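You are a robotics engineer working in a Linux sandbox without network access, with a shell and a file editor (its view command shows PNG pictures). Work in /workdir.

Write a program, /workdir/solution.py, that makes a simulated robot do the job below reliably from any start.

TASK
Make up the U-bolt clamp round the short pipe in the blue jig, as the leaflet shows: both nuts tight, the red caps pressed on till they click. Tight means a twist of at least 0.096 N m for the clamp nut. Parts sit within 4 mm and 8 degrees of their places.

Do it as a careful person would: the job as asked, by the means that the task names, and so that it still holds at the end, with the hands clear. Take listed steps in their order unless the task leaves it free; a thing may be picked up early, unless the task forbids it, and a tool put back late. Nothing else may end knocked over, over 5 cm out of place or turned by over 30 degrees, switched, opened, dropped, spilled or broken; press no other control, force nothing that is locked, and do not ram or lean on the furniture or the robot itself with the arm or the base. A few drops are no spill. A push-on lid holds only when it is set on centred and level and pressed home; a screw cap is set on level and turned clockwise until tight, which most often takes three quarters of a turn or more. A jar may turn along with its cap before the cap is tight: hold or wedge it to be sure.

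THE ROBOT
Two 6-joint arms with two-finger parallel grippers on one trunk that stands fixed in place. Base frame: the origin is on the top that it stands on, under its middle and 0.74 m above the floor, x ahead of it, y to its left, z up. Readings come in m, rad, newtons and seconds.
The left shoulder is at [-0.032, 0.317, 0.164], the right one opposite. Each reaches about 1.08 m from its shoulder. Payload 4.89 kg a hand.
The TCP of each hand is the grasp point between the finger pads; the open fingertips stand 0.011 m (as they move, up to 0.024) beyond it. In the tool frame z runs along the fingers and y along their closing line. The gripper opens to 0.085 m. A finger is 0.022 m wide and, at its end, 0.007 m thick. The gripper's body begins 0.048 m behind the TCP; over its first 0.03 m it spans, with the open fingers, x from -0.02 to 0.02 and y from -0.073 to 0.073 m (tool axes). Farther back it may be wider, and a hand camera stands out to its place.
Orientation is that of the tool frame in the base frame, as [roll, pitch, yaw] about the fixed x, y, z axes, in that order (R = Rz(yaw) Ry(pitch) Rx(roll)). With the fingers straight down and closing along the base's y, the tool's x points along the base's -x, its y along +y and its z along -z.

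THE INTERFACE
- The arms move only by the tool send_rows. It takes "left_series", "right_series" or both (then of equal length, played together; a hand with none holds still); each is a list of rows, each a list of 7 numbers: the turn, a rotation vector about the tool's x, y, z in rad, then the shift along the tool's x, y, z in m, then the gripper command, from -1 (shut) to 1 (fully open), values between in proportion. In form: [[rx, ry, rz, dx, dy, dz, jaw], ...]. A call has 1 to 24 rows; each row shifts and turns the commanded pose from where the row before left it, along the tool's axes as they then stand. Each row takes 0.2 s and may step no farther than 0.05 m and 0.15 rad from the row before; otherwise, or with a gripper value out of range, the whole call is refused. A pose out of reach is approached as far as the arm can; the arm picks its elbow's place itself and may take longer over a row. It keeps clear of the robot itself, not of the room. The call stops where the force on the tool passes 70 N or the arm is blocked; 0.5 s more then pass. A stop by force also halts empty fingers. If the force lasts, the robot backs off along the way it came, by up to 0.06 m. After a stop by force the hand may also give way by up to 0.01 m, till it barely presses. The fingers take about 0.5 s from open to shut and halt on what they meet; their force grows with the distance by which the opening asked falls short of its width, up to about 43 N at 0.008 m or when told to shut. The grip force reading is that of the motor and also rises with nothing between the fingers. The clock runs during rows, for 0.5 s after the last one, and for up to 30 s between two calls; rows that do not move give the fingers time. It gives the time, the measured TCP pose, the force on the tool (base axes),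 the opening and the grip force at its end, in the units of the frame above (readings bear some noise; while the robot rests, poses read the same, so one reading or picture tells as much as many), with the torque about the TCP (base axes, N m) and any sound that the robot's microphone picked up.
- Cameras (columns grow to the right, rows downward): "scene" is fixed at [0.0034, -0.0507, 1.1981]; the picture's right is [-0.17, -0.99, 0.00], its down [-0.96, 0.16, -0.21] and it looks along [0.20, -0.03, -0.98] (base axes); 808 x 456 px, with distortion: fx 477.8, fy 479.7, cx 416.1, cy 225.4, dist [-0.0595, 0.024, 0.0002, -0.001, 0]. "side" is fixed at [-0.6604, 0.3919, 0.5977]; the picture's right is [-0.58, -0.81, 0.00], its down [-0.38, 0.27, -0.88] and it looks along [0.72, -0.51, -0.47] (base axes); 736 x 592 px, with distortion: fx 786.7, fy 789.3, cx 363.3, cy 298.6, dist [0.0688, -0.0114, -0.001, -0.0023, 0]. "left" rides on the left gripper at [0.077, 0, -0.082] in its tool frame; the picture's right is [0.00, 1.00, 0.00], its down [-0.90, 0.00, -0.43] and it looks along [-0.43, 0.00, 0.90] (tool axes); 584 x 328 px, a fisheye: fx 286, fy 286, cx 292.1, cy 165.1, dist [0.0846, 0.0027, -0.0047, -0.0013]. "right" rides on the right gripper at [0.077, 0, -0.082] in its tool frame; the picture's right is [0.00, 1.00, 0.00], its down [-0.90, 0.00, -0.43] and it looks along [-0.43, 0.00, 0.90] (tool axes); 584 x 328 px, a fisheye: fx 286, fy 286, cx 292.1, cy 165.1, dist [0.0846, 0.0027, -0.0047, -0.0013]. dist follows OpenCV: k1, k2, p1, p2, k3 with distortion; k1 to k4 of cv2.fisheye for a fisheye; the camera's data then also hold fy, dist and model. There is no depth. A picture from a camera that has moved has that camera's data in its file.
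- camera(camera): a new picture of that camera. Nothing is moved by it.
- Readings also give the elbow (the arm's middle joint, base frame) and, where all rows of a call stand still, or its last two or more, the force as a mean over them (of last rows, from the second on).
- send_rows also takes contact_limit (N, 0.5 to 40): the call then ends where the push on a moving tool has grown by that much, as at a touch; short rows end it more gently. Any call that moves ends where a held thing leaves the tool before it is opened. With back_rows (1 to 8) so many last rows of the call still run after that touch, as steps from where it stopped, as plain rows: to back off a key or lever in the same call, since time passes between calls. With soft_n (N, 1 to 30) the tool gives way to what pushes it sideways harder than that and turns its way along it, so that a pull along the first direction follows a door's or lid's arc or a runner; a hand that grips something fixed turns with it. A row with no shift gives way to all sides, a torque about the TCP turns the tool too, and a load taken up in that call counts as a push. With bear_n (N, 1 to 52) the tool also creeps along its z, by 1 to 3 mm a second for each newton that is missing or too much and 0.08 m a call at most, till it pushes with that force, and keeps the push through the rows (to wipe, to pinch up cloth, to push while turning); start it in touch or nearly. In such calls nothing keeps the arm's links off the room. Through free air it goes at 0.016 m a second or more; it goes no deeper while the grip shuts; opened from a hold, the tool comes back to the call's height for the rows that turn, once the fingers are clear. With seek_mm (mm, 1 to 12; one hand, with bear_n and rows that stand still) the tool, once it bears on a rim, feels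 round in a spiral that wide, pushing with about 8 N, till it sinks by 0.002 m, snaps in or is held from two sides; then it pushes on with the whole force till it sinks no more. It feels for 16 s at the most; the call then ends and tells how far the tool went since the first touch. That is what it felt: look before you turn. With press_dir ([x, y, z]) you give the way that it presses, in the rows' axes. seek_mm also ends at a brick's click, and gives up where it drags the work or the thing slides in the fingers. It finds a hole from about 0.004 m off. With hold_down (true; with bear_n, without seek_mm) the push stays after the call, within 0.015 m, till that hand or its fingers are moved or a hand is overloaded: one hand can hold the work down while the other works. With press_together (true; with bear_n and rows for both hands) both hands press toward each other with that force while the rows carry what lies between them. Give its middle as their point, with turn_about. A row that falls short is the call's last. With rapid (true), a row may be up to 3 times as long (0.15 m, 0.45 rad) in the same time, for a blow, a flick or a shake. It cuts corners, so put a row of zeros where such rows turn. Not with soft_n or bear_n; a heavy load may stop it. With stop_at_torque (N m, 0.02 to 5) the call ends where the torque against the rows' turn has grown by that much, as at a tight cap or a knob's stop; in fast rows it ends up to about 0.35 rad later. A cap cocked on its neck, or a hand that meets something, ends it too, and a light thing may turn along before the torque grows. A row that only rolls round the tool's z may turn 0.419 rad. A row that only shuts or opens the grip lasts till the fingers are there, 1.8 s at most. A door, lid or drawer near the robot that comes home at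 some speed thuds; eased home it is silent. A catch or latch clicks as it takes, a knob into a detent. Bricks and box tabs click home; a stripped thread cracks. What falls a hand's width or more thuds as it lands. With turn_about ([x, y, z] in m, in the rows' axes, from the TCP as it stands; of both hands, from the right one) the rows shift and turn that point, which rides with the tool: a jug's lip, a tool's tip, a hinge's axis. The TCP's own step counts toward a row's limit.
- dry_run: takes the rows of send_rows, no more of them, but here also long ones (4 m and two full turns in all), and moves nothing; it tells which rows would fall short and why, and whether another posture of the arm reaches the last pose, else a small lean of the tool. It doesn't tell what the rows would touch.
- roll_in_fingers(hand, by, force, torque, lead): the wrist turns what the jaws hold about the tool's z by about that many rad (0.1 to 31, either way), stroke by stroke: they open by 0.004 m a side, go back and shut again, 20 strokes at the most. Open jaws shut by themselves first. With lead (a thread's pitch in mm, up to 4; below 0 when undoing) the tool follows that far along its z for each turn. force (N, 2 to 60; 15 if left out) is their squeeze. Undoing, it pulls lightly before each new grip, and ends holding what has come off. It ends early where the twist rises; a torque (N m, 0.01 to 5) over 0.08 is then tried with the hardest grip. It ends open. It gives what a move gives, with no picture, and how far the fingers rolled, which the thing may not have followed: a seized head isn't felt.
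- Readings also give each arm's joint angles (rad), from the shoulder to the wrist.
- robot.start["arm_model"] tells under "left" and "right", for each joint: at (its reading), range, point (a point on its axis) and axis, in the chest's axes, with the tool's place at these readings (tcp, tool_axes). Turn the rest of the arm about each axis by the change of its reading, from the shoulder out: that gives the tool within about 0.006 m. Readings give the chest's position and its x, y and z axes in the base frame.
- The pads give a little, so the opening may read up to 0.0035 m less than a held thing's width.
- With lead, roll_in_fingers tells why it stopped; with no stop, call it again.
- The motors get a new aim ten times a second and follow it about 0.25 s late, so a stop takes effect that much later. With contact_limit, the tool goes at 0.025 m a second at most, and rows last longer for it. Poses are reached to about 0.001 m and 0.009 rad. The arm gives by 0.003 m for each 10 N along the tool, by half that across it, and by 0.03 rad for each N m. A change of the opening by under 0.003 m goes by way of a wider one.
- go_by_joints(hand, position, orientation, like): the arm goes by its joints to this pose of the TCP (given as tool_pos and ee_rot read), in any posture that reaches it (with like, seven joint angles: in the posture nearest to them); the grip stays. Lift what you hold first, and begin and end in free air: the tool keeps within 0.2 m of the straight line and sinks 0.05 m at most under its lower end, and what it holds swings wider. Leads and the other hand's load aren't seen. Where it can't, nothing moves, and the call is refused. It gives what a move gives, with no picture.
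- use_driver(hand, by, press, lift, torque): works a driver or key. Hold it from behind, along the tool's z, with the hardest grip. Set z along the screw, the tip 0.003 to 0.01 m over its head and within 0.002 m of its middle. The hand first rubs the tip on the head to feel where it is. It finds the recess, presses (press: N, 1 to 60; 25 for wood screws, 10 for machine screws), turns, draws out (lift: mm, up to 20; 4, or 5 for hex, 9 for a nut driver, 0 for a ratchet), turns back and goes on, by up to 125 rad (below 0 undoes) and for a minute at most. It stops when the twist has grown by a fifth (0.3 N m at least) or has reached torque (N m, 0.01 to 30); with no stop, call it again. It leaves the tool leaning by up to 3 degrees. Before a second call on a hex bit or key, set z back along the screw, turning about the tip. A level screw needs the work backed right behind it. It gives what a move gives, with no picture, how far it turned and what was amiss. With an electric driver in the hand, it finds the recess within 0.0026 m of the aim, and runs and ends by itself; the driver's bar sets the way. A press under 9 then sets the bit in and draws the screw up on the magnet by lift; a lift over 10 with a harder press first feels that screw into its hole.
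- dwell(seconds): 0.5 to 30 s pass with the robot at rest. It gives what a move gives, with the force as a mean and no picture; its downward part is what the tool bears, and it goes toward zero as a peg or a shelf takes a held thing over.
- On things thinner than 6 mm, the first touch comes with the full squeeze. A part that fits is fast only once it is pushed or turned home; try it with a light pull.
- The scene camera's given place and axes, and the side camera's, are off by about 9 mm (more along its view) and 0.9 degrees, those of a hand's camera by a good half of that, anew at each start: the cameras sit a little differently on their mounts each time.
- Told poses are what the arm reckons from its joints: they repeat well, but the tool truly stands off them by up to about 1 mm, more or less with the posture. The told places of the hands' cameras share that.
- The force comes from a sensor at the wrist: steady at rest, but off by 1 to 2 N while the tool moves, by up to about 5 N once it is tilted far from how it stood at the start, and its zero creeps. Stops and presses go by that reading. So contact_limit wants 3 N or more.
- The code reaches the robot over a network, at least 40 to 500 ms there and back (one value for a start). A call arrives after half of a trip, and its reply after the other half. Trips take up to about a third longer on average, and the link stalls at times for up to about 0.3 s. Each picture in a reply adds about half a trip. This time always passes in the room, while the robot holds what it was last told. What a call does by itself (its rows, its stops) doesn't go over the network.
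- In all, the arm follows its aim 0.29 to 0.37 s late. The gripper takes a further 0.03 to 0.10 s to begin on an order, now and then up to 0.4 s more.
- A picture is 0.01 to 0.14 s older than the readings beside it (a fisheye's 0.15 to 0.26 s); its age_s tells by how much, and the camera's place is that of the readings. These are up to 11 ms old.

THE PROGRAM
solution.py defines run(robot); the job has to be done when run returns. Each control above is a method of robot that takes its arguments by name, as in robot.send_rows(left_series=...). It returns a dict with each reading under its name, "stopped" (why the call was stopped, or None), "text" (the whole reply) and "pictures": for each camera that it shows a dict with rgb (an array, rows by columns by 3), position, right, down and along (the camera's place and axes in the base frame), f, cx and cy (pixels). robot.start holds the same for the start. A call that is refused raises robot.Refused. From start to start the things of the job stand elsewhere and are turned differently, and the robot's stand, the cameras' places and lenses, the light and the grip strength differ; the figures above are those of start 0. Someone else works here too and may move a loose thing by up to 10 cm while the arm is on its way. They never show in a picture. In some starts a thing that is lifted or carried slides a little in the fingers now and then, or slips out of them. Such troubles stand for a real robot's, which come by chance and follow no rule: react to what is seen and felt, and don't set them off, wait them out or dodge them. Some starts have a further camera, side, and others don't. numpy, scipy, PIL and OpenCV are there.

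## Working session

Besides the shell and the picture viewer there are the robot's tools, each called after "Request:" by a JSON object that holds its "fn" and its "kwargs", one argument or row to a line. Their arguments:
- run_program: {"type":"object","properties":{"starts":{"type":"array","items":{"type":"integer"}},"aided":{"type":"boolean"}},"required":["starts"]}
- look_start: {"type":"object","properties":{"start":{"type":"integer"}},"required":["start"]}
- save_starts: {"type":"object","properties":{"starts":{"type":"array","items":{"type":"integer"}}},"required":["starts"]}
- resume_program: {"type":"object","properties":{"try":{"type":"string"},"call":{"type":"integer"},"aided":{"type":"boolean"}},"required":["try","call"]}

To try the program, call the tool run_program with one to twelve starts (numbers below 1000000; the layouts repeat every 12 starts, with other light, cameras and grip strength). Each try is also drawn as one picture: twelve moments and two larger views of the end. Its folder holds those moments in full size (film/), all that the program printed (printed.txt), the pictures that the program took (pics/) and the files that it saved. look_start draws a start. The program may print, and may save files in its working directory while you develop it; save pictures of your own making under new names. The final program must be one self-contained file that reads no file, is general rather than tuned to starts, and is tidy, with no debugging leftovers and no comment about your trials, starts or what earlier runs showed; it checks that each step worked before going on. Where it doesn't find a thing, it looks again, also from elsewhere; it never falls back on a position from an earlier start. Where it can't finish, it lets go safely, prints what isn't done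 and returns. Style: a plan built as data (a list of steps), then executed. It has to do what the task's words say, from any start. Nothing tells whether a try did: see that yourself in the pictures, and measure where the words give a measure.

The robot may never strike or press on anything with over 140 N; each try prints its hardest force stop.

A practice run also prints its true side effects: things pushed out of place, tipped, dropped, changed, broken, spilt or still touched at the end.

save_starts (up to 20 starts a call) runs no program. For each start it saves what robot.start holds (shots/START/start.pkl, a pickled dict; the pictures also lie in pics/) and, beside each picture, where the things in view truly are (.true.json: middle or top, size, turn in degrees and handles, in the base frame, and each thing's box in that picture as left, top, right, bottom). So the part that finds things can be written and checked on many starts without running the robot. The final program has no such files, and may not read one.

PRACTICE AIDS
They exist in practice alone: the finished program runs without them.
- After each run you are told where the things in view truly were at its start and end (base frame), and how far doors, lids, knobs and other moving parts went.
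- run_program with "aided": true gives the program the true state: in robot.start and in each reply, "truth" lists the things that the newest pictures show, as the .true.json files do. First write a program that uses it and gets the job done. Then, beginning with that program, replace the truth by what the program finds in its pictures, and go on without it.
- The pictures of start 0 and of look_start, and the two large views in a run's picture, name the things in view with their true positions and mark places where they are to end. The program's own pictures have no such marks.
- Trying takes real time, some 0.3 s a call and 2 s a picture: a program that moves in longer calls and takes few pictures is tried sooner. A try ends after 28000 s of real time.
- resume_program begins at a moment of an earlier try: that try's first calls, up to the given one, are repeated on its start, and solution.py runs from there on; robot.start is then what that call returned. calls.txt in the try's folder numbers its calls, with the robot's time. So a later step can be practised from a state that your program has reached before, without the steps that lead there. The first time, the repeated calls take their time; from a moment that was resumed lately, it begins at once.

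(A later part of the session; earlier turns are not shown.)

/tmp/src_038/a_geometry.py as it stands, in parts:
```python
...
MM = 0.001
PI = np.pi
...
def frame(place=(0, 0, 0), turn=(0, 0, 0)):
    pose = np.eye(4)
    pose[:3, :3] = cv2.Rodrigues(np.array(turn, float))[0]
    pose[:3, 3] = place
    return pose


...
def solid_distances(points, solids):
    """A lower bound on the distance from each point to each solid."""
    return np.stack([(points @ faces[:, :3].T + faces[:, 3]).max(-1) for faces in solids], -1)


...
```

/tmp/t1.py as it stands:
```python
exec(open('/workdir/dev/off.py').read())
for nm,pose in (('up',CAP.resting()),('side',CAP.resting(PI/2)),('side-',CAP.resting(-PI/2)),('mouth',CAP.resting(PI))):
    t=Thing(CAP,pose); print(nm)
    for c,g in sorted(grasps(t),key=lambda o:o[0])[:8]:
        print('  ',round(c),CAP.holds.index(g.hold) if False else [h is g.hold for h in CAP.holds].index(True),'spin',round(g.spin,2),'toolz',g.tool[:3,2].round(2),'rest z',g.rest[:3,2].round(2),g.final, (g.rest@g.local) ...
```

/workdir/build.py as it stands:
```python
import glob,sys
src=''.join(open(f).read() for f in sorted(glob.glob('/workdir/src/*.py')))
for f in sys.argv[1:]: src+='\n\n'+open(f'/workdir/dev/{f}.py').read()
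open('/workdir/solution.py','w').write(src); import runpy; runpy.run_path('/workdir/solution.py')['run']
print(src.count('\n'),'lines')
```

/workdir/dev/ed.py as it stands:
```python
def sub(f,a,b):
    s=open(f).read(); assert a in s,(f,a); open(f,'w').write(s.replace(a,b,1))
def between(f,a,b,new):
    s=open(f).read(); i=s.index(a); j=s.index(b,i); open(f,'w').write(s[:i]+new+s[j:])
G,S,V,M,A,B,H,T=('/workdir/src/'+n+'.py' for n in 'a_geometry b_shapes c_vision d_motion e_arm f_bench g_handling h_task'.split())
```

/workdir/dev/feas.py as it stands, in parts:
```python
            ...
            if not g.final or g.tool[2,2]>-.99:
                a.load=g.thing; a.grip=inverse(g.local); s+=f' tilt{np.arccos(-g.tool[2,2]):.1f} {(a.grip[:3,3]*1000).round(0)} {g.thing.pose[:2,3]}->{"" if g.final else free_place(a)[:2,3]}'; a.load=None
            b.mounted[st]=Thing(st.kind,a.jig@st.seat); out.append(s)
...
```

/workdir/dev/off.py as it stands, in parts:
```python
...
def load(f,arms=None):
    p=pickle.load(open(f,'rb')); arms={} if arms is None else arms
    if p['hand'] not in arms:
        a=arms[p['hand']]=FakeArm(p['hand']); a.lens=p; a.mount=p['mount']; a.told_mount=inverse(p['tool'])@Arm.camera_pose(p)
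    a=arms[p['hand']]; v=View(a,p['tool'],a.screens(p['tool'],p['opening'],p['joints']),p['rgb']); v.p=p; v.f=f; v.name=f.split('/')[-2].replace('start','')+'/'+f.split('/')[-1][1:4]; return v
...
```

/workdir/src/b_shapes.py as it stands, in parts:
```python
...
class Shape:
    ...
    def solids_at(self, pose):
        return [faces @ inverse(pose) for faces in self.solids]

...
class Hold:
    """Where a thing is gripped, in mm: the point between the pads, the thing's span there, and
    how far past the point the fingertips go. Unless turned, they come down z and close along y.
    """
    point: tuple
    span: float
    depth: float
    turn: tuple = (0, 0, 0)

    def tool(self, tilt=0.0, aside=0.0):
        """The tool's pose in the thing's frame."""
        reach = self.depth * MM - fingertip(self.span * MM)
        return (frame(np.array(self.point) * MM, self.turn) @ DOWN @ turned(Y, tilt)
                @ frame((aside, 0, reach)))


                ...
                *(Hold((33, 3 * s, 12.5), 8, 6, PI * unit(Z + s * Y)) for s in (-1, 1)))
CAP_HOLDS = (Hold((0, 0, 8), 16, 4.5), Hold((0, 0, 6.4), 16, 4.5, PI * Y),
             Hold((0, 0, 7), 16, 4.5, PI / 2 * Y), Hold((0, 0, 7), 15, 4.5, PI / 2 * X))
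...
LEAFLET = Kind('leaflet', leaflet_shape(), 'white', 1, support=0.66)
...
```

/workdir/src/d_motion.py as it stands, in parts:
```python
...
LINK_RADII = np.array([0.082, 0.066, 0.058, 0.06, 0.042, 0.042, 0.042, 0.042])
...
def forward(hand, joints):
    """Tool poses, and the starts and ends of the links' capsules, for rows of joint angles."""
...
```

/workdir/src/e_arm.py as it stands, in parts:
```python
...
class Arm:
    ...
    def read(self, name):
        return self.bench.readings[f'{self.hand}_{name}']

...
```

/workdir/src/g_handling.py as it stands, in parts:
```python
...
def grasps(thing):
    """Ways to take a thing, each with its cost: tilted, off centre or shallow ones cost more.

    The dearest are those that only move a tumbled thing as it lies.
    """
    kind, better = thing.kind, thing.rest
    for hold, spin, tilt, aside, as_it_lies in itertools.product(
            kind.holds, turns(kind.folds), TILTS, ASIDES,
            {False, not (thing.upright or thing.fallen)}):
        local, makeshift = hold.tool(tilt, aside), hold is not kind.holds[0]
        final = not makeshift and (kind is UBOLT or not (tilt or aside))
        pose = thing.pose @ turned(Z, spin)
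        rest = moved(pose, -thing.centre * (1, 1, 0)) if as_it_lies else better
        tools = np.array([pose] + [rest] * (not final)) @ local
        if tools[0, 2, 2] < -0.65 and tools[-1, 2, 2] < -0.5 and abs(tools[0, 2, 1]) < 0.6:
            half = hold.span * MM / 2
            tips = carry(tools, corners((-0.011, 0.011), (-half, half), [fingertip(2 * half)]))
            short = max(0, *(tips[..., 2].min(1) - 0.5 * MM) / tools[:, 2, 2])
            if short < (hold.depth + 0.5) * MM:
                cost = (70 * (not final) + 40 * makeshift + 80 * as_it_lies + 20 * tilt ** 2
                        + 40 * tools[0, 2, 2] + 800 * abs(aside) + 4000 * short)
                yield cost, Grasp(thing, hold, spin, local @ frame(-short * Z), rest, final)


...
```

```bash
cd /workdir && cat > /tmp/e2.py <<'EOF'
exec(open('/workdir/dev/ed.py').read())
sub(S,'''    how far past the point the fingertips go. Unless turned, they come down z and close along y.
''','''    how far past the point the fingertips go, or at the least where the bench is in their way.
    Unless turned, they come down z and close along y.
''')
sub(S,'''    turn: tuple = (0, 0, 0)

''','''    turn: tuple = (0, 0, 0)
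    least: float = -0.5

''')
sub(S,"CAP_HOLDS = (Hold((0, 0, 8), 16, 4.5), Hold((0, 0, 6.4), 16, 4.5, PI * Y),","CAP_HOLDS = (Hold((0, 0, 8), 16, 4.5, least=-1), Hold((0, 0, 6.4), 16, 4.5, PI * Y, least=-1),")
sub(H,"if short < (hold.depth + 0.5) * MM:","if short < (hold.depth - hold.least) * MM:")
EOF
python /tmp/e2.py; OMP_NUM_THREADS=1 python /tmp/t1.py | awk 'NR>9' | grep -v "^   1[345]"; sed -i 's/a.load=g.thing; a.grip/a.grasp=g; a.load=g.thing; a.grip/' dev/feas.py; python build.py harness resume; cat dev/resume.py; (OMP_NUM_THREADS=1 python dev/feas.py 0 1 2 3 4 5 > /tmp/f1.txt 2>&1 &) ; OMP_NUM_THREADS=1 python dev/feas.py 6 7 8 9 10 11 > /tmp/f2.txt 2>&1; sleep 5; cat /tmp/f1.txt /tmp/f2.txt
```

```text
side
   75 0 spin 0.0 toolz [-0.71 -0.   -0.71] rest z [0. 0. 1.] False [ 0.71 -0.   -0.71]
   75 0 spin 3.14 toolz [-0.71  0.   -0.71] rest z [0. 0. 1.] False [-0.71 -0.   -0.71]
side-
   75 0 spin 0.0 toolz [ 0.71 -0.   -0.71] rest z [0. 0. 1.] False [-0.71 -0.   -0.71]
   75 0 spin 3.14 toolz [ 0.71  0.   -0.71] rest z [0. 0. 1.] False [ 0.71 -0.   -0.71]
mouth
   115 1 spin 1.05 toolz [ 0.35 -0.61 -0.71] rest z [-1.  0.  0.] False [-0.71 -0.   -0.71]
   115 1 spin 1.57 toolz [ 0.   -0.71 -0.71] rest z [-1.  0.  0.] False [-0.71 -0.   -0.71]
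   115 1 spin 2.09 toolz [-0.35 -0.61 -0.71] rest z [-1.  0.  0.] False [-0.71 -0.   -0.71]
   115 1 spin 2.62 toolz [-0.61 -0.35 -0.71] rest z [-1.  0.  0.] False [-0.71 -0.   -0.71]
   115 1 spin 3.14 toolz [-0.71  0.   -0.71] rest z [-1.  0.  0.] False [-0.71 -0.   -0.71]
   115 1 spin 3.67 toolz [-0.61  0.35 -0.71] rest z [-1.  0.  0.] False [-0.71 -0.   -0.71]
   115 1 spin 4.19 toolz [-0.35  0.61 -0.71] rest z [-1.  0.  0.] False [-0.71 -0.   -0.71]
   115 1 spin 4.71 toolz [ 0.    0.71 -0.71] rest z [-1.  0.  0.] False [-0.71 -0.   -0.71]
1968 lines
# development only: rebuild the bench from a saved view, and go on from a step
def rebuilt(robot,d,call):
    f=[f for f in sorted(glob.glob(f'/workdir/runs/{d}/v*.pkl')) if int(f.split('/')[-1][1:4])<=call][-1]; p=pickle.load(open(f,'rb')); cal=pickle.load(open(f'/workdir/runs/{d}/cal.pkl','rb'))
    b=Bench(robot); K={k.name:k for k in LOOSE+(JIG,LEAFLET)}
    for a in b.arms: a.mount,a.jig=cal[a.hand]; a.opening=a.read('opening')
    b.things=[Thing(K[n],P) for n,P in p['things']]
    for s,(n,P) in zip([s for s in PLAN if s.action is mount],p['mounted']): b.mounted[s]=Thing(K[n],P)
    return b
def go_on(b,name,last=None):
    names=[s.name for s in PLAN]
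    for s in PLAN[names.index(name):names.index(last)+1 if last else None]:
        if not carry_out(b,s): print('FAILED',s.name); return False
    return True
exec(open('/workdir/dev/case.py').read())
0 3s [5, 5] ['pipe rest'] U-bolt:l2 tilt0.2 [-15.  -0.  79.] [0.207 0.146]-> | pipe:l2 | saddle:r2 tilt0.2 [-2. -0. 32.] [0.001 0.165]->[0.112 0.108] | washer:r2 | washer:r2 | nut:l2 | nut:l2 tilt0.3 [ 2. -0. 27.] [ 0.131 -0.323]->[ 0.137 -0.267] | cap:l2 | cap:l2
1 11s [5, 5] [] U-bolt:r2 | pipe:l2 | saddle:r2 | washer:r2 | washer:l2 | nut:l2 | nut:r2 tight | cap:l2 tight tilt0.0 [ 4. -0. 27.] [ 0.148 -0.006]->[0.212 0.033] | cap:l2 tight tilt0.2 [-4. -0. 28.] [ 0.107 -0.029]->[ 0.112 -0.117]
2 2s [5, 5] [] U-bolt:r2 | pipe:r2 tilt0.4 [19. -0. 44.] [0.084 0.049]->[ 0.312 -0.042] | saddle:r2 | washer:r2 | washer:l2 | nut:r2 | nut:r2 | cap:r2 | cap:r2
3 2s [5, 5] [] U-bolt:l2 tilt0.2 [-15.  -0.  79.] [0.229 0.18 ]-> | pipe:r2 | saddle:l2 | washer:r2 | washer:r2 | nut:r2 | nut:l2 | cap:r2 | cap:r2
4 2s [5, 5] [] U-bolt:r2 | pipe:r2 | saddle:r2 | washer:l2 | washer:l2 | nut:l2 | nut:l2 | cap:r2 | cap:l2
6 3s [5, 5] [] U-bolt:l2 tilt0.2 [-15.  -0.  79.] [0.285 0.073]-> | pipe:r2 | saddle:r2 | washer:r2 | washer:r2 | nut:l2 | nut:l2 tight tilt0.2 [-5. -0. 28.] [-0.019 -0.347]->[ 0.112 -0.192] | cap:r2 | cap:l2 tight
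7 2s [5, 5] [] U-bolt:l2 tilt0.2 [-15.  -0.  79.] [0.287 0.115]-> | pipe:l2 | saddle:r2 | washer:r2 | washer:r2 | nut:r2 | nut:r2 | cap:r2 | cap:l2 tight
8 2s [5, 5] [] U-bolt:r2 | pipe:l2 | saddle:r2 | washer:r2 | washer:r2 | nut:l2 | nut:l2 tight | cap:r2 | cap:l2
9 2s [5, 5] [] U-bolt:r2 | pipe:l2 | saddle:r2 | washer:l2 | washer:l2 | nut:l2 | nut:l2 | cap:r2 | cap:r2
10 6s [5, 5] [] U-bolt:l2 | pipe:l2 | saddle:r2 tilt0.3 [-4. -0. 32.] [0.054 0.109]->[0.112 0.083] | washer:r2 | washer:l2 | nut:r2 | nut:r2 | cap:r2 | cap:l2 tight tilt0.0 [-6. -0. 27.] [ 0.11  -0.026]->[ 0.137 -0.117]
11 2s [5, 5] [] U-bolt:r2 | pipe:r2 tilt0.2 [33. -0. 28.] [0.04  0.274]->[0.112 0.208] | saddle:l2 | washer:l2 | washer:l2 | nut:r2 | nut:r2 | cap:r2 | cap:l2
```

Request:
{"fn": "resume_program", "kwargs": {
  "try": "038_start56",
  "call": 403,
  "aided": true
}}

```text
start 56: the program ran to its end; ended at 1471 s after 270 calls; force stops 0; side effects: none; picture: runs/045_start56/film.png
truly, at the start (base frame, m): u-bolt middle [0.157, 0.113, 0.051], turned -63.0 degrees; short pipe middle [0.245, 0.042, 0.021], turned -111.0 degrees; saddle middle [0.06, 0.255, 0.008], turned 143.0 degrees; clamp washer middle [0.25, -0.281, 0.027], turned -76.0 degrees; clamp washer middle [0.264, -0.336, 0.027], turned -76.0 degrees; clamp nut middle [0.088, -0.069, 0.005], turned -13.0 degrees; red thread cap middle [0.154, -0.219, 0.008], turned 162.0 degrees; clamp nut middle [0.052, -0.273, 0.005], turned 147.0 degrees; red thread cap middle [0.282, -0.094, 0.008], turned 164.0 degrees; leaflet middle [0.446, -0.094, 0.133], turned -81.0 degrees; rack post middle [0.261, -0.664, 0.128], turned -90.0 degrees; rack post middle [0.261, -0.736, 0.128], turned -90.0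 degrees
truly, at the end (base frame, m): u-bolt middle [0.191, -0.079, 0.051], turned -90.0 degrees; short pipe middle [0.192, -0.08, 0.042], turned -88.0 degrees; saddle middle [0.19, -0.079, 0.063], turned 90.0 degrees; clamp washer middle [0.191, -0.051, 0.072], turned 57.0 degrees; clamp washer middle [0.191, -0.106, 0.074], turned -26.0 degrees; clamp nut middle [0.191, -0.106, 0.081], turned 16.0 degrees; red thread cap middle [0.191, -0.105, 0.097], turned 176.0 degrees; clamp nut middle [0.191, -0.05, 0.079], turned -149.0 degrees; red thread cap middle [0.191, -0.05, 0.095], turned -150.0 degrees; black holder middle [0.158, 0.113, 0.026], turned -63.0 degrees; leaflet middle [0.464, -0.093, 0.133], turned -81.0 degrees; washer board middle [0.257, -0.309, 0.015], turned -76.0 degrees; pipe rest middle [0.2, 0.24, 0.01], turned -90.0 degrees
press the left cap till it clicks: the cap does not click
press the left cap till it clicks: the cap does not click
press the left cap till it clicks: the cap does not click
press the left cap till it clicks: the cap does not click
press the left cap till it clicks: the cap does not click
press the left cap till it clicks: the cap does not click
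press the left cap till it clicks: the cap does not click
press the left cap till it clicks: the cap does not click
press the left cap till it clicks: the cap does not click
press the left cap till it clicks: the cap does not click
FAILED press the left cap till it clicks
```

```bash
cd /workdir && cat /tmp/f1.txt | tail -1; ls runs | tail -2; cat /tmp/lg.sh; sh /tmp/lg.sh $(ls runs | grep start | tail -1)
```

```text
5 5s [5, 5] [] U-bolt:l2 | pipe:r2 tight tilt0.4 [23. -0. 44.] [0.027 0.094]->[0.112 0.108] | saddle:l2 | washer:r2 | washer:l2 | nut:r2 | nut:l2 tight tilt0.3 [ 2. -0. 27.] [ 0.067 -0.058]->[ 0.112 -0.117] | cap:r2 | cap:l2
044_start54
045_start56
grep -v "DRY\|may_descend\|AIM\|settle\|keep.*\(board\|holder\|rest\)\|look \|rise<\|measure_studs" /workdir/runs/$1/log.txt | sed 's/ cpu[0-9]*//; s/  */ /g' | cut -c1-150
STEP put on the right cap #2
#3 follow<travel<search l 1012.4 [ 200. -279.6 200.5] F [-0.7, 0.8, -1.1] op 0.0053 0.2 
 scan v4 cap [ 251.2 -156.5] 0.58 err 1.3
 scan v4 cap [ 250.8 -155.8] 0.75 err 1.4
GRASP cap left (0, 0, 6.4) relay roomy [ 264. -167. 25.] [-0.53 0.46 -0.71]
#8 follow<travel<pick_up l 1018.1 [ 264.1 -167.4 149.7] F [-1.0, 0.7, -1.4] op 0.0332 0.1 
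 keep v9 cap [ 251.4 -156.6] 0.63 err 1.4
#10 feel<pick_up<pick_up l 1023.6 [ 266.4 -165.4 74.1] F [-1.0, 1.4, -1.3] op 0.0332 0.0 {'the left forearm leant on something, up to 25 N': ''}
 keep v11 cap [ 250.5 -157.3] 0.78 err 0.5
#12 feel<pick_up<pick_up l 1025.5 [ 262.4 -168.2 70.4] F [-0.4, 1.2, -1.2] op 0.0332 0.1 {'the left forearm leant on something, up to 24 N': ''}
#15 feel<pick_up<pick_up l 1031.1 [ 263.6 -168.6 25.6] F [-1.1, 0.8, -0.9] op 0.0332 0.1 
#16 jaws<close_on<pick_up l 1032.6 [ 263.7 -168.6 25.7] F [-0.5, 1.2, -0.7] op 0.016 42.6 
#17 glide<pick_up<pick_up l 1034.5 [ 263.5 -168.6 45.5] F [-0.7, 1.0, -1.6] op 0.016 43.0 
#20 follow<travel<put_down l 1042.8 [ 118.7 -216.4 147.5] F [0.0, -0.3, -0.6] op 0.016 43.0 
#21 feel<put_down<fetch l 1048.4 [ 118.9 -216.7 52.2] F [-0.5, -0.2, 0.5] op 0.016 42.9 
#22 feel<put_down<fetch l 1050.3 [ 119. -217. 35.9] F [-1.2, -0.3, 0.5] op 0.016 42.7 
#23 feel<lower<lower l 1052.9 [ 119. -216.6 26.2] F [-0.5, -0.5, 0.9] op 0.016 42.8 TOUCH 
 LOWER cap left 1.0
#24 jaws<release<put_down l 1054.2 [ 118.9 -216.6 26.1] F [-0.4, 0.0, -0.1] op 0.0283 0.1 
GRASP cap left 0 relay roomy [ 156. -217. 25.] [-0.71 0. -0.71]
#29 follow<travel<pick_up l 1062.5 [ 154.7 -217.8 150.2] F [-1.3, 1.2, -2.6] op 0.0336 0.0 
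 keep v30 cap [ 137.4 -216.9] 0.66 err 0.5
#31 feel<pick_up<pick_up l 1067.9 [ 155.6 -217.8 69.5] F [-0.7, 0.5, -1.5] op 0.0336 0.0 
 keep v32 cap [ 137.2 -216.9] 0.76 err 0.2
#33 feel<pick_up<pick_up l 1069.6 [ 155.6 -217.7 69.6] F [-1.2, 1.0, -1.6] op 0.0336 0.1 
#36 feel<pick_up<pick_up l 1075.2 [ 155.6 -216.9 25.2] F [-1.2, 0.7, -1.7] op 0.0336 0.0 
#37 jaws<close_on<pick_up l 1076.5 [ 155.7 -216.8 25.3] F [-0.6, 0.5, -1.3] op 0.0155 40.0 
#38 glide<pick_up<pick_up l 1078.3 [ 155.5 -216.5 45.7] F [-0.9, 0.8, -2.5] op 0.0155 40.6 
#41 follow<travel<put_down l 1084.8 [ 123.2 -201.5 147.5] F [-0.2, 0.5, 0.1] op 0.0155 40.2 
#42 feel<put_down<fetch l 1090.5 [ 122.9 -201.4 52. ] F [-0.8, 0.4, 0.8] op 0.0155 39.5 
#43 feel<put_down<fetch l 1092.4 [ 122.7 -201. 36.2] F [-0.3, 0.2, 0.9] op 0.0155 39.4 
#44 feel<lower<lower l 1094.8 [ 122.7 -201.2 27.7] F [-0.4, 0.4, 1.0] op 0.0155 39.4 TOUCH 
 LOWER cap left 2.2
#45 jaws<release<put_down l 1096.1 [ 122.7 -201.2 27.6] F [-0.5, 0.0, 0.7] op 0.0283 0.1 
GRASP cap left 0 plain roomy [ 138. -192. 27.] [-0. 0. -1.]
#50 follow<travel<pick_up l 1102.7 [ 137.5 -192.1 149.6] F [-0.9, 0.3, -0.8] op 0.0332 0.1 
 keep v51 cap [ 138. -191.6] 0.85 err 0.4
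#52 feel<pick_up<pick_up l 1108.2 [ 137.7 -192.8 72.1] F [-0.4, 0.7, 0.4] op 0.0332 0.0 
 keep v53 cap [ 138.3 -191.8] 0.87 err 0.4
#54 feel<pick_up<pick_up l 1109.8 [ 137.7 -192.8 72.1] F [-0.6, 0.2, 0.5] op 0.0332 0.0 
#57 feel<pick_up<pick_up l 1115.4 [ 138.7 -192.7 27.4] F [-0.2, 0.2, -0.4] op 0.0332 0.0 
#58 jaws<close_on<pick_up l 1116.7 [ 138.8 -192.6 27.4] F [-0.5, 0.5, 0.3] op 0.016 42.7 
#59 glide<pick_up<pick_up l 1118.6 [ 138.7 -192.3 47.4] F [-0.5, 0.4, -0.6] op 0.016 42.7 
#62 follow<travel<insert l 1123.6 [ 190.3 -107.9 148.9] F [-0.9, 0.1, -0.1] op 0.016 43.0 
 FIT measure_grip v63 cap 0.62 d [-1.1 0.1 0. ] [0. 0. 0.] true-fit [ 1.5 -0.1 -0.3] tilt 1
 GRIP cap est [-1.1 0.1 -0.1] true-est [ 1.5 -0.1 -0.3] tilt 1 yaw -5 toolx [-1. -0.]
#64 glide<insert<mount l 1125.3 [ 189.2 -106.8 148.9] F [-0.4, 0.0, -0.3] op 0.016 42.9 
#68 feel<lower<lower l 1132.8 [ 189.6 -108.5 114.8] F [-0.7, 0.3, 1.2] op 0.016 42.2 TOUCH 
 LOWER cap left -0.7
#69 jaws<release<insert l 1134.1 [ 189.6 -108.5 114.8] F [-0.5, 0.7, -0.2] op 0.0279 0.0 {'heard': 'snap'}
#71 follow<travel<inspect l 1137.0 [ 214.4 -140. 139.7] F [-0.5, 0.7, 0.3] op 0.0848 0.1 
 FIT inspect v72 cap 0.82 d [-0.8 -1.2 0.9] [0. 0. 0.] true-fit [ 0.5 -0.4 -1.2] tilt 1
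 TRUE u-bolt[0, 0, 51]t1 pipe[2, 0, 42]t141 saddle[0, -1, 63]t1 washer[0, 27, 73]t1 washer[0, -29, 72]t1 nut[0, -29, 80]t1 cap[0, -29, 95]t1 nut[0, 27
STEP press the left cap till it clicks #72
#73 follow<travel<stand_over l 1139.1 [190.4 -51.2 150.3] F [-0.2, -0.1, 0.1] op 0.0 34.9 
#78 feel<press_cap<carry_out l 1146.6 [190.8 -51.7 127.6] F [-0.4, 0.5, 0.7] op 0.0 34.2 TOUCH 
#79 press<press_cap<carry_out l 1149.1 [190.7 -51.8 127.3] F [-0.9, 4.2, 10.3] op 0.0 33.0 
#80 glide<press<press_cap l 1150.5 [190.2 -51.6 153.4] F [-0.4, -0.1, -0.5] op 0.0 34.9 
#81 follow<travel<stand_over l 1151.8 [190.4 -51.3 150.3] F [-0.2, 0.5, -0.4] op 0.0 34.5 
#83 feel<press_cap<carry_out l 1155.4 [190. -51.8 127.6] F [-0.3, 0.7, 0.8] op 0.0 34.6 TOUCH 
#84 press<press_cap<carry_out l 1157.9 [190.5 -51.9 127. ] F [-0.6, 5.2, 15.6] op 0.0 33.4 
#85 glide<press<press_cap l 1159.4 [190.5 -52.1 151.1] F [-0.6, 0.5, -0.5] op 0.0 34.7 
#86 follow<travel<stand_over l 1160.7 [189.7 -51.3 150. ] F [-0.2, 0.5, -0.8] op 0.0 34.1 
#89 feel<press_cap<carry_out l 1165.6 [190.1 -51.5 127.4] F [-0.3, 0.7, 0.9] op 0.0 34.1 TOUCH 
#90 press<press_cap<carry_out l 1168.1 [190.4 -51.6 126.9] F [-1.4, 7.9, 23.6] op 0.0 33.2 
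#91 glide<press<press_cap l 1169.6 [190.3 -51.6 147.4] F [-0.1, 0.1, -0.5] op 0.0 34.8 
SETBACK the cap does not click
#92 jaws<release<back_off l 1170.8 [190.3 -51.6 147.3] F [-0.1, 0.1, -0.4] op 0.008 0.0 
#94 follow<travel<stand_over l 1174.1 [189.7 -52.4 150.4] F [-0.5, 0.0, -0.2] op 0.0 34.7 
#96 feel<press_cap<carry_out l 1177.7 [190.1 -51.5 127.5] F [-0.2, 0.1, 0.8] op 0.0 32.8 TOUCH 
#97 press<press_cap<carry_out l 1180.2 [190.2 -51.4 127.3] F [-1.5, 2.1, 8.2] op 0.0 32.9 
#98 glide<press<press_cap l 1181.7 [190.1 -50.9 154.1] F [-0.8, 0.1, -0.3] op 0.0 35.1 
#99 follow<travel<stand_over l 1183.0 [190.2 -52.6 149.7] F [0.0, 0.2, 0.3] op 0.0 34.8 
#104 feel<press_cap<carry_out l 1190.4 [190. -52.6 127.5] F [-0.4, 0.2, 1.1] op 0.0 32.1 TOUCH 
#105 press<press_cap<carry_out l 1192.9 [190.3 -52. 126.8] F [-2.3, 4.8, 16.0] op 0.0 32.8 
#106 glide<press<press_cap l 1194.4 [189.9 -51.7 151. ] F [-0.5, 0.4, 0.0] op 0.0 34.5 
#107 follow<travel<stand_over l 1195.7 [190.2 -51.6 150.1] F [-0.2, 0.1, 0.0] op 0.0 34.4 
#109 feel<press_cap<carry_out l 1199.3 [190.2 -52. 126.8] F [-0.7, 0.1, 1.2] op 0.0 33.2 TOUCH 
#110 press<press_cap<carry_out l 1201.8 [190.4 -51.8 126.5] F [-3.6, 6.5, 23.6] op 0.0 32.8 
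#111 glide<press<press_cap l 1203.3 [189.5 -51.8 147.1] F [-0.5, 0.3, -0.6] op 0.0 34.2 
SETBACK the cap does not click
#112 jaws<release<back_off l 1204.6 [189.6 -51.8 147.1] F [-0.9, 0.2, -0.7] op 0.008 0.1 
#114 follow<travel<stand_over l 1207.1 [190.9 -51.9 150.1] F [-0.9, 0.1, -0.2] op 0.0 34.6 
#116 feel<press_cap<carry_out l 1210.8 [190.3 -51.5 127. ] F [-0.7, 0.3, 1.2] op 0.0 34.3 TOUCH 
#117 press<press_cap<carry_out l 1213.3 [190.4 -51.4 126.7] F [-1.4, 2.3, 8.6] op 0.0 32.6 
#118 glide<press<press_cap l 1214.8 [190. -51.3 153.3] F [-0.3, 0.1, -0.6] op 0.0 34.6 
#119 follow<travel<stand_over l 1216.1 [189.5 -52. 149.8] F [-0.6, 0.2, 0.3] op 0.0 35.0 
#124 feel<press_cap<carry_out l 1223.6 [190.5 -52. 126.7] F [-0.5, 0.2, 0.5] op 0.0 34.6 TOUCH 
#125 press<press_cap<carry_out l 1226.1 [190.9 -52.1 126.3] F [-2.1, 3.9, 15.6] op 0.0 33.1 
#126 glide<press<press_cap l 1227.6 [190.6 -51.8 150.5] F [-0.9, 0.2, -0.6] op 0.0 34.7 
#127 follow<travel<stand_over l 1228.8 [189.8 -52.4 150.3] F [-0.8, 0.2, -0.5] op 0.0 34.6 
#130 feel<press_cap<carry_out l 1233.8 [190.5 -52. 126.5] F [-0.6, 0.4, 1.2] op 0.0 34.1 TOUCH 
#131 press<press_cap<carry_out l 1236.3 [190.9 -52. 126. ] F [-3.2, 6.8, 25.8] op 0.0 32.8 
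#132 glide<press<press_cap l 1237.8 [190.6 -51.8 146.8] F [-0.2, 0.4, -0.6] op 0.0 35.0 
SETBACK the cap does not click
#133 jaws<release<back_off l 1239.1 [190.7 -51.8 146.7] F [-0.9, 0.4, -0.4] op 0.008 0.0 
#135 follow<travel<stand_over l 1241.6 [189.7 -51.8 149.4] F [-0.6, -0.3, -0.1] op 0.0 34.5 
#140 feel<press_cap<carry_out l 1249.2 [190.1 -51.8 126.7] F [-0.1, 0.1, 1.1] op 0.0 34.4 TOUCH 
#141 press<press_cap<carry_out l 1251.7 [190.2 -51.8 126.5] F [-1.2, 2.4, 8.1] op 0.0 32.5 
#142 glide<press<press_cap l 1253.2 [190. -51.6 153.1] F [-0.2, 0.3, -0.6] op 0.0 34.8 
#143 follow<travel<stand_over l 1254.5 [190. -51.7 150.1] F [-0.5, -0.1, 0.2] op 0.0 34.5 
#148 feel<press_cap<carry_out l 1262.0 [190.4 -51.9 126.6] F [-0.5, 0.9, 1.1] op 0.0 34.5 TOUCH 
#149 press<press_cap<carry_out l 1264.5 [190.4 -51.9 126.2] F [-2.2, 4.6, 15.9] op 0.0 32.2 
#150 glide<press<press_cap l 1266.0 [190.3 -51.6 150.9] F [-0.5, 0.7, -0.2] op 0.0 34.6 
#151 follow<travel<stand_over l 1267.3 [189.4 -52.4 149.5] F [-0.6, 0.0, -0.1] op 0.0 34.8 
#153 feel<press_cap<carry_out l 1271.1 [190.4 -51.8 126.7] F [-0.5, 0.8, 1.4] op 0.0 34.2 TOUCH 
#154 press<press_cap<carry_out l 1273.6 [190.5 -51.9 126.2] F [-3.2, 5.9, 23.8] op 0.0 32.7 
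#155 glide<press<press_cap l 1275.1 [190.2 -51.7 146.8] F [-0.6, 0.1, -0.4] op 0.0 34.8 
SETBACK the cap does not click
#156 jaws<release<back_off l 1276.3 [190.2 -51.7 146.8] F [-0.7, 0.0, -0.5] op 0.008 0.1 
#158 follow<travel<stand_over l 1278.9 [190.4 -51.4 149.7] F [-0.3, -0.3, -0.5] op 0.0 34.2 
#160 feel<press_cap<carry_out l 1283.0 [190.4 -51.9 126.6] F [-0.3, 0.3, 1.8] op 0.0 34.7 TOUCH 
#161 press<press_cap<carry_out l 1285.4 [190.5 -52. 126.4] F [-1.3, 2.2, 8.6] op 0.0 32.7 
#162 glide<press<press_cap l 1286.9 [190.2 -51.8 153. ] F [-0.2, 0.7, -0.1] op 0.0 34.6 
#163 follow<travel<stand_over l 1288.2 [190.3 -51.9 150.1] F [-0.2, 0.2, 0.7] op 0.0 35.0 
#165 feel<press_cap<carry_out l 1292.0 [190.4 -51.9 126.6] F [-0.5, 0.4, 0.8] op 0.0 34.6 TOUCH 
#166 press<press_cap<carry_out l 1294.5 [190.4 -52. 126.2] F [-2.5, 3.9, 16.4] op 0.0 32.9 
#167 glide<press<press_cap l 1296.0 [190.3 -51.5 149.7] F [-0.6, 0.4, -0.1] op 0.0 34.7 
#168 follow<travel<stand_over l 1297.2 [190.3 -51.5 149.5] F [-0.3, 0.1, -0.6] op 0.0 34.7 
#173 feel<press_cap<carry_out l 1304.9 [190.9 -52.1 126.6] F [-0.9, 0.3, 0.9] op 0.0 34.5 TOUCH 
#174 press<press_cap<carry_out l 1307.4 [190.8 -52.2 126. ] F [-3.8, 6.5, 25.8] op 0.0 33.1 
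#175 glide<press<press_cap l 1308.8 [190.2 -51.2 146.4] F [-0.8, 0.0, 0.0] op 0.0 34.6 
SETBACK the cap does not click
#176 jaws<release<back_off l 1310.1 [190.8 -51.8 146.2] F [-1.1, 0.4, -0.5] op 0.008 0.1 
#178 follow<travel<stand_over l 1312.7 [190.1 -52.5 150. ] F [-0.5, 0.4, -0.1] op 0.0 34.6 
#180 feel<press_cap<carry_out l 1316.5 [190.3 -51.5 126.6] F [-0.4, 0.7, 1.4] op 0.0 34.5 TOUCH 
#181 press<press_cap<carry_out l 1318.9 [190.3 -51.5 126.3] F [-1.8, 2.9, 10.9] op 0.0 33.0 
#182 glide<press<press_cap l 1320.4 [190. -51.1 152.4] F [-0.7, 0.0, -0.1] op 0.0 34.5 
#183 follow<travel<stand_over l 1321.7 [190.9 -51.8 150.6] F [-0.5, 0.3, -0.1] op 0.0 34.6 
#188 feel<press_cap<carry_out l 1329.3 [190.7 -52.3 126.5] F [-0.2, 0.4, 0.6] op 0.0 34.5 TOUCH 
#189 press<press_cap<carry_out l 1331.8 [190.8 -52.4 126. ] F [-2.1, 3.8, 15.8] op 0.0 33.3 
#190 glide<press<press_cap l 1333.2 [189.9 -51.7 149.8] F [-0.4, 0.6, -0.5] op 0.0 35.1 
#191 follow<travel<stand_over l 1334.5 [189.9 -51.7 149.7] F [-0.5, 0.2, -0.6] op 0.0 34.4 
#193 feel<press_cap<carry_out l 1338.3 [190.2 -52.1 126.8] F [-0.4, 0.4, 0.9] op 0.0 34.5 TOUCH 
#194 press<press_cap<carry_out l 1340.8 [190.4 -52.2 125.8] F [-3.3, 6.1, 23.6] op 0.0 33.3 
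#195 glide<press<press_cap l 1342.2 [190.3 -51.9 146.7] F [-0.7, 0.1, -0.2] op 0.0 34.5 
SETBACK the cap does not click
#196 jaws<release<back_off l 1343.5 [190.3 -51.9 146.7] F [-0.6, 0.1, -0.2] op 0.008 0.1 
#198 follow<travel<stand_over l 1346.8 [190.3 -51.8 149.6] F [-0.6, 0.2, -1.1] op 0.0 34.3 
#200 feel<press_cap<carry_out l 1350.6 [190.5 -51.8 126.4] F [-0.5, 0.4, 0.8] op 0.0 34.4 TOUCH 
#201 press<press_cap<carry_out l 1353.0 [190.5 -51.9 126.1] F [-1.6, 2.4, 8.0] op 0.0 33.0 
#202 glide<press<press_cap l 1354.5 [190.4 -51.6 152.6] F [-0.7, 0.4, -0.2] op 0.0 35.0 
#203 follow<travel<stand_over l 1355.8 [190.2 -51.6 150.6] F [-0.1, 0.3, 0.1] op 0.0 34.5 
#205 feel<press_cap<carry_out l 1359.6 [190. -51.6 126.4] F [-0.1, 0.4, 1.2] op 0.0 34.4 TOUCH 
#206 press<press_cap<carry_out l 1362.2 [190.1 -51.7 125.9] F [-2.1, 3.8, 15.8] op 0.0 32.9 
#207 glide<press<press_cap l 1363.6 [190. -51.4 150. ] F [-0.8, 0.5, -0.4] op 0.0 34.7 
#208 follow<travel<stand_over l 1364.9 [190.1 -51.5 150. ] F [-0.2, 0.3, -0.3] op 0.0 34.9 
#211 feel<press_cap<carry_out l 1370.0 [190.3 -51.9 126.5] F [-0.7, 0.5, 1.2] op 0.0 34.7 TOUCH 
#212 press<press_cap<carry_out l 1372.5 [190.3 -52. 125.8] F [-3.5, 6.4, 23.6] op 0.0 32.8 
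#213 glide<press<press_cap l 1373.9 [190.4 -51.7 147.1] F [-0.7, 0.3, -0.9] op 0.0 34.2 
SETBACK the cap does not click
#214 jaws<release<back_off l 1375.5 [190.3 -51.7 147. ] F [-0.6, 0.3, -0.6] op 0.008 0.1 
#216 follow<travel<stand_over l 1378.1 [190.1 -51.7 149.4] F [-0.4, 0.3, -0.4] op 0.0 34.0 
#218 feel<press_cap<carry_out l 1381.9 [190. -51.9 126.6] F [-0.2, 0.3, 1.3] op 0.0 34.3 TOUCH 
#219 press<press_cap<carry_out l 1384.4 [190. -51.9 126.4] F [-1.3, 2.4, 8.8] op 0.0 33.3 
#220 glide<press<press_cap l 1385.9 [190.1 -51.8 153.3] F [0.0, 0.4, -0.1] op 0.0 34.4 
#221 follow<travel<stand_over l 1387.2 [189.9 -52. 149.8] F [-1.0, 0.1, 0.2] op 0.0 34.7 
#224 feel<press_cap<carry_out l 1392.2 [190. -52.1 126.2] F [-1.0, 0.2, 1.2] op 0.0 35.1 TOUCH 
#225 press<press_cap<carry_out l 1394.8 [190. -52.2 125.8] F [-2.7, 3.9, 15.5] op 0.0 32.4 
#226 glide<press<press_cap l 1396.3 [190.2 -51.7 149.5] F [-0.5, 0.4, -0.7] op 0.0 34.7 
#227 follow<travel<stand_over l 1397.6 [190.1 -51.6 149.4] F [-0.4, 0.1, -0.4] op 0.0 34.3 
#229 feel<press_cap<carry_out l 1401.5 [190.1 -52.2 126.3] F [-0.4, 0.3, 0.8] op 0.0 34.1 TOUCH 
#230 press<press_cap<carry_out l 1404.0 [190.1 -52. 125.7] F [-3.6, 6.8, 26.1] op 0.0 32.8 
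#231 glide<press<press_cap l 1405.5 [190.1 -51.8 146.3] F [-0.6, 0.1, 0.0] op 0.0 34.8 
SETBACK the cap does not click
#232 jaws<release<back_off l 1406.7 [190.1 -51.8 146.3] F [-0.1, 0.1, 0.0] op 0.008 0.0 
#234 follow<travel<stand_over l 1409.3 [190.4 -51.9 150.3] F [-1.0, 0.1, -0.1] op 0.0 34.9 
#236 feel<press_cap<carry_out l 1413.1 [190.2 -51.9 126.4] F [-0.9, 0.5, 0.7] op 0.0 34.0 TOUCH 
#237 press<press_cap<carry_out l 1415.5 [190.2 -51.9 126.1] F [-1.7, 2.2, 8.0] op 0.0 33.0 
#238 glide<press<press_cap l 1417.0 [190.1 -51.6 152.6] F [-0.4, 0.0, -0.6] op 0.0 34.5 
#239 follow<travel<stand_over l 1418.3 [190.1 -51.5 150.1] F [-0.3, 0.4, 0.1] op 0.0 34.5 
#241 feel<press_cap<carry_out l 1422.1 [190.2 -52.2 126.4] F [-1.0, 0.3, 1.3] op 0.0 34.6 TOUCH 
#242 press<press_cap<carry_out l 1424.6 [190.2 -52.3 125.9] F [-2.5, 4.0, 15.6] op 0.0 33.3 
#243 glide<press<press_cap l 1426.2 [189.8 -51.6 149.4] F [-0.8, 0.3, -0.1] op 0.0 34.7 
#244 follow<travel<stand_over l 1427.5 [190. -51.4 150.3] F [-0.8, 0.4, -0.5] op 0.0 35.0 
#246 feel<press_cap<carry_out l 1431.2 [190.4 -52.2 126.1] F [-0.2, 0.4, 1.2] op 0.0 34.5 TOUCH 
#247 press<press_cap<carry_out l 1433.7 [190.5 -52.4 125.6] F [-3.9, 5.7, 23.8] op 0.0 32.7 
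#248 glide<press<press_cap l 1435.2 [190.4 -52.2 145.9] F [-1.0, 0.5, -0.2] op 0.0 34.3 
SETBACK the cap does not click
#249 jaws<release<back_off l 1436.4 [190.4 -52.2 145.8] F [-0.8, 0.3, -0.2] op 0.008 0.2 
#251 follow<travel<stand_over l 1439.0 [190.1 -52. 150.1] F [-0.7, 0.6, 0.0] op 0.0 34.5 
#256 feel<press_cap<carry_out l 1446.8 [191. -51.6 126.5] F [-0.9, 0.4, 1.2] op 0.0 34.7 TOUCH 
#257 press<press_cap<carry_out l 1449.3 [191. -51.7 126.2] F [-2.0, 2.9, 11.0] op 0.0 33.2 
#258 glide<press<press_cap l 1450.7 [190.6 -51.6 152.6] F [-0.6, 0.8, -0.5] op 0.0 35.0 
#259 follow<travel<stand_over l 1452.0 [190.2 -52.1 150.2] F [-0.7, 0.3, 0.4] op 0.0 34.3 
#261 feel<press_cap<carry_out l 1455.8 [190.4 -52. 126.4] F [-0.5, 0.3, 1.3] op 0.0 34.7 TOUCH 
#262 press<press_cap<carry_out l 1458.3 [190.5 -52.1 126. ] F [-3.0, 4.4, 15.9] op 0.0 32.6 
#263 glide<press<press_cap l 1459.7 [189.7 -51.7 149.8] F [-0.8, 0.1, -0.1] op 0.0 34.7 
#264 follow<travel<stand_over l 1461.0 [189.6 -51.6 149.8] F [-0.5, 0.1, -0.1] op 0.0 34.3 
#268 feel<press_cap<carry_out l 1467.4 [190.2 -52.2 126.3] F [-0.5, -0.2, 1.2] op 0.0 35.2 TOUCH 
#269 press<press_cap<carry_out l 1469.9 [190.4 -52.1 125.4] F [-3.8, 5.7, 26.2] op 0.0 32.5 
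#270 glide<press<press_cap l 1471.4 [190. -51.8 146.5] F [-0.4, 0.2, -0.1] op 0.0 34.6 
SETBACK the cap does not click
```

```bash
cd /workdir && grep -n "snap" runs/038_start56/log.txt | cut -c1-160; grep -l "leant" runs/03[3-9]*/log.txt runs/04*/log.txt; grep -h "leant" runs/03[3-9]*/log.txt runs/04*/log.txt | cut -c1-200; cat > /tmp/t2.py <<'EOF'
exec(open('/workdir/dev/off.py').read())
for f in sorted(glob.glob('/workdir/runs/045_start56/v0[01]*.pkl')):
    v=load(f); p=v.p
    L=[P for n,P in p['things'] if n=='leaflet']
    print(f[-16:],p['joints'],[ (P[:3,3], np.degrees(np.arctan2(P[1,0],P[0,0]))) for P in L], [(t['centre'],t['yaw'],t.get('size')) for t in p['truth'] if t['name']=='leaflet'])
    T=frame((.446,-.094,0),np.radians(9)*Z)@frame(-.0965*X); print(' true',T[:3,3])
    _,s,e=forward('left',p['joints'])
    for P in L+[T]:
        sol=LEAFLET.shape.solids_at(P)
        print('  ',[round(float((solid_distances(np.linspace(s[0,i],e[0,i],12),sol).min()-LINK_RADII[i])*1000)) for i in range(8)])
    print(s[0,4:],e[0,4:])
EOF
OMP_NUM_THREADS=1 python /tmp/t2.py
```

```text
544:#383 jaws<release<insert l 979.5 cpu49 [189.7 -51.8 115.1] F [-0.1, 0.3, -0.2] op 0.0279 0.1  {'heard': 'snap'}
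runs/045_start56/log.txt
#10 feel<pick_up<pick_up l 1023.6 cpu4 [ 266.4 -165.4   74.1] F [-1.0, 1.4, -1.3] op 0.0332 0.0  {'the left forearm leant on something, up to 25 N': ''}
#12 feel<pick_up<pick_up l 1025.5 cpu4 [ 262.4 -168.2   70.4] F [-0.4, 1.2, -1.2] op 0.0332 0.1  {'the left forearm leant on something, up to 24 N': ''}
/v004_search.pkl [1.108 0.576 1.183 1.642 1.347 1.091] [(array([ 0.355, -0.104,  0.   ]), np.float64(8.983566843190028))] [([0.446, -0.094, 0.133], -81.0, [0.42, 0.193, 0.265])]
 true [ 0.351 -0.109  0.   ]
   [272, 267, 316, 356, 237, 222, 303, 271]
   [276, 266, 312, 352, 233, 217, 298, 267]
[[ 0.157  0.21   0.52 ]
 [ 0.347 -0.126  0.447]
 [ 0.209 -0.178  0.449]
 [ 0.265 -0.28   0.455]] [[ 0.329 -0.135  0.447]
 [ 0.215 -0.192  0.447]
 [ 0.264 -0.289  0.434]
 [ 0.235 -0.28   0.339]]
v009_pick_up.pkl [0.951 0.801 0.948 0.979 1.398 0.168] [(array([ 0.355, -0.104,  0.   ]), np.float64(8.983566843190028))] [([0.446, -0.094, 0.133], -81.0, [0.42, 0.193, 0.265])]
 true [ 0.351 -0.109  0.   ]
   [272, 256, 309, 267, 104, 89, 125, 129]
   [276, 259, 305, 262, 99, 85, 120, 125]
[[ 0.232  0.168  0.46 ]
 [ 0.472 -0.135  0.39 ]
 [ 0.346 -0.212  0.401]
 [ 0.405 -0.288  0.335]] [[ 0.456 -0.147  0.39 ]
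 [ 0.352 -0.22   0.39 ]
 [ 0.398 -0.285  0.314]
 [ 0.34  -0.233  0.25 ]]
v011_pick_up.pkl [0.894 0.791 1.173 1.237 1.271 0.318] [(array([ 0.355, -0.104,  0.   ]), np.float64(8.983566843190028))] [([0.449, -0.09, 0.133], -81.0, [0.42, 0.193, 0.265])]
 true [ 0.351 -0.109  0.   ]
   [272, 252, 306, 257, 42, 27, 57, 63]
   [276, 256, 302, 253, 37, 23, 53, 58]
[[ 0.244  0.18   0.463]
 [ 0.486 -0.09   0.313]
 [ 0.365 -0.173  0.323]
 [ 0.431 -0.246  0.26 ]] [[ 0.471 -0.102  0.313]
 [ 0.372 -0.182  0.313]
 [ 0.423 -0.246  0.24 ]
 [ 0.356 -0.209  0.175]]
```

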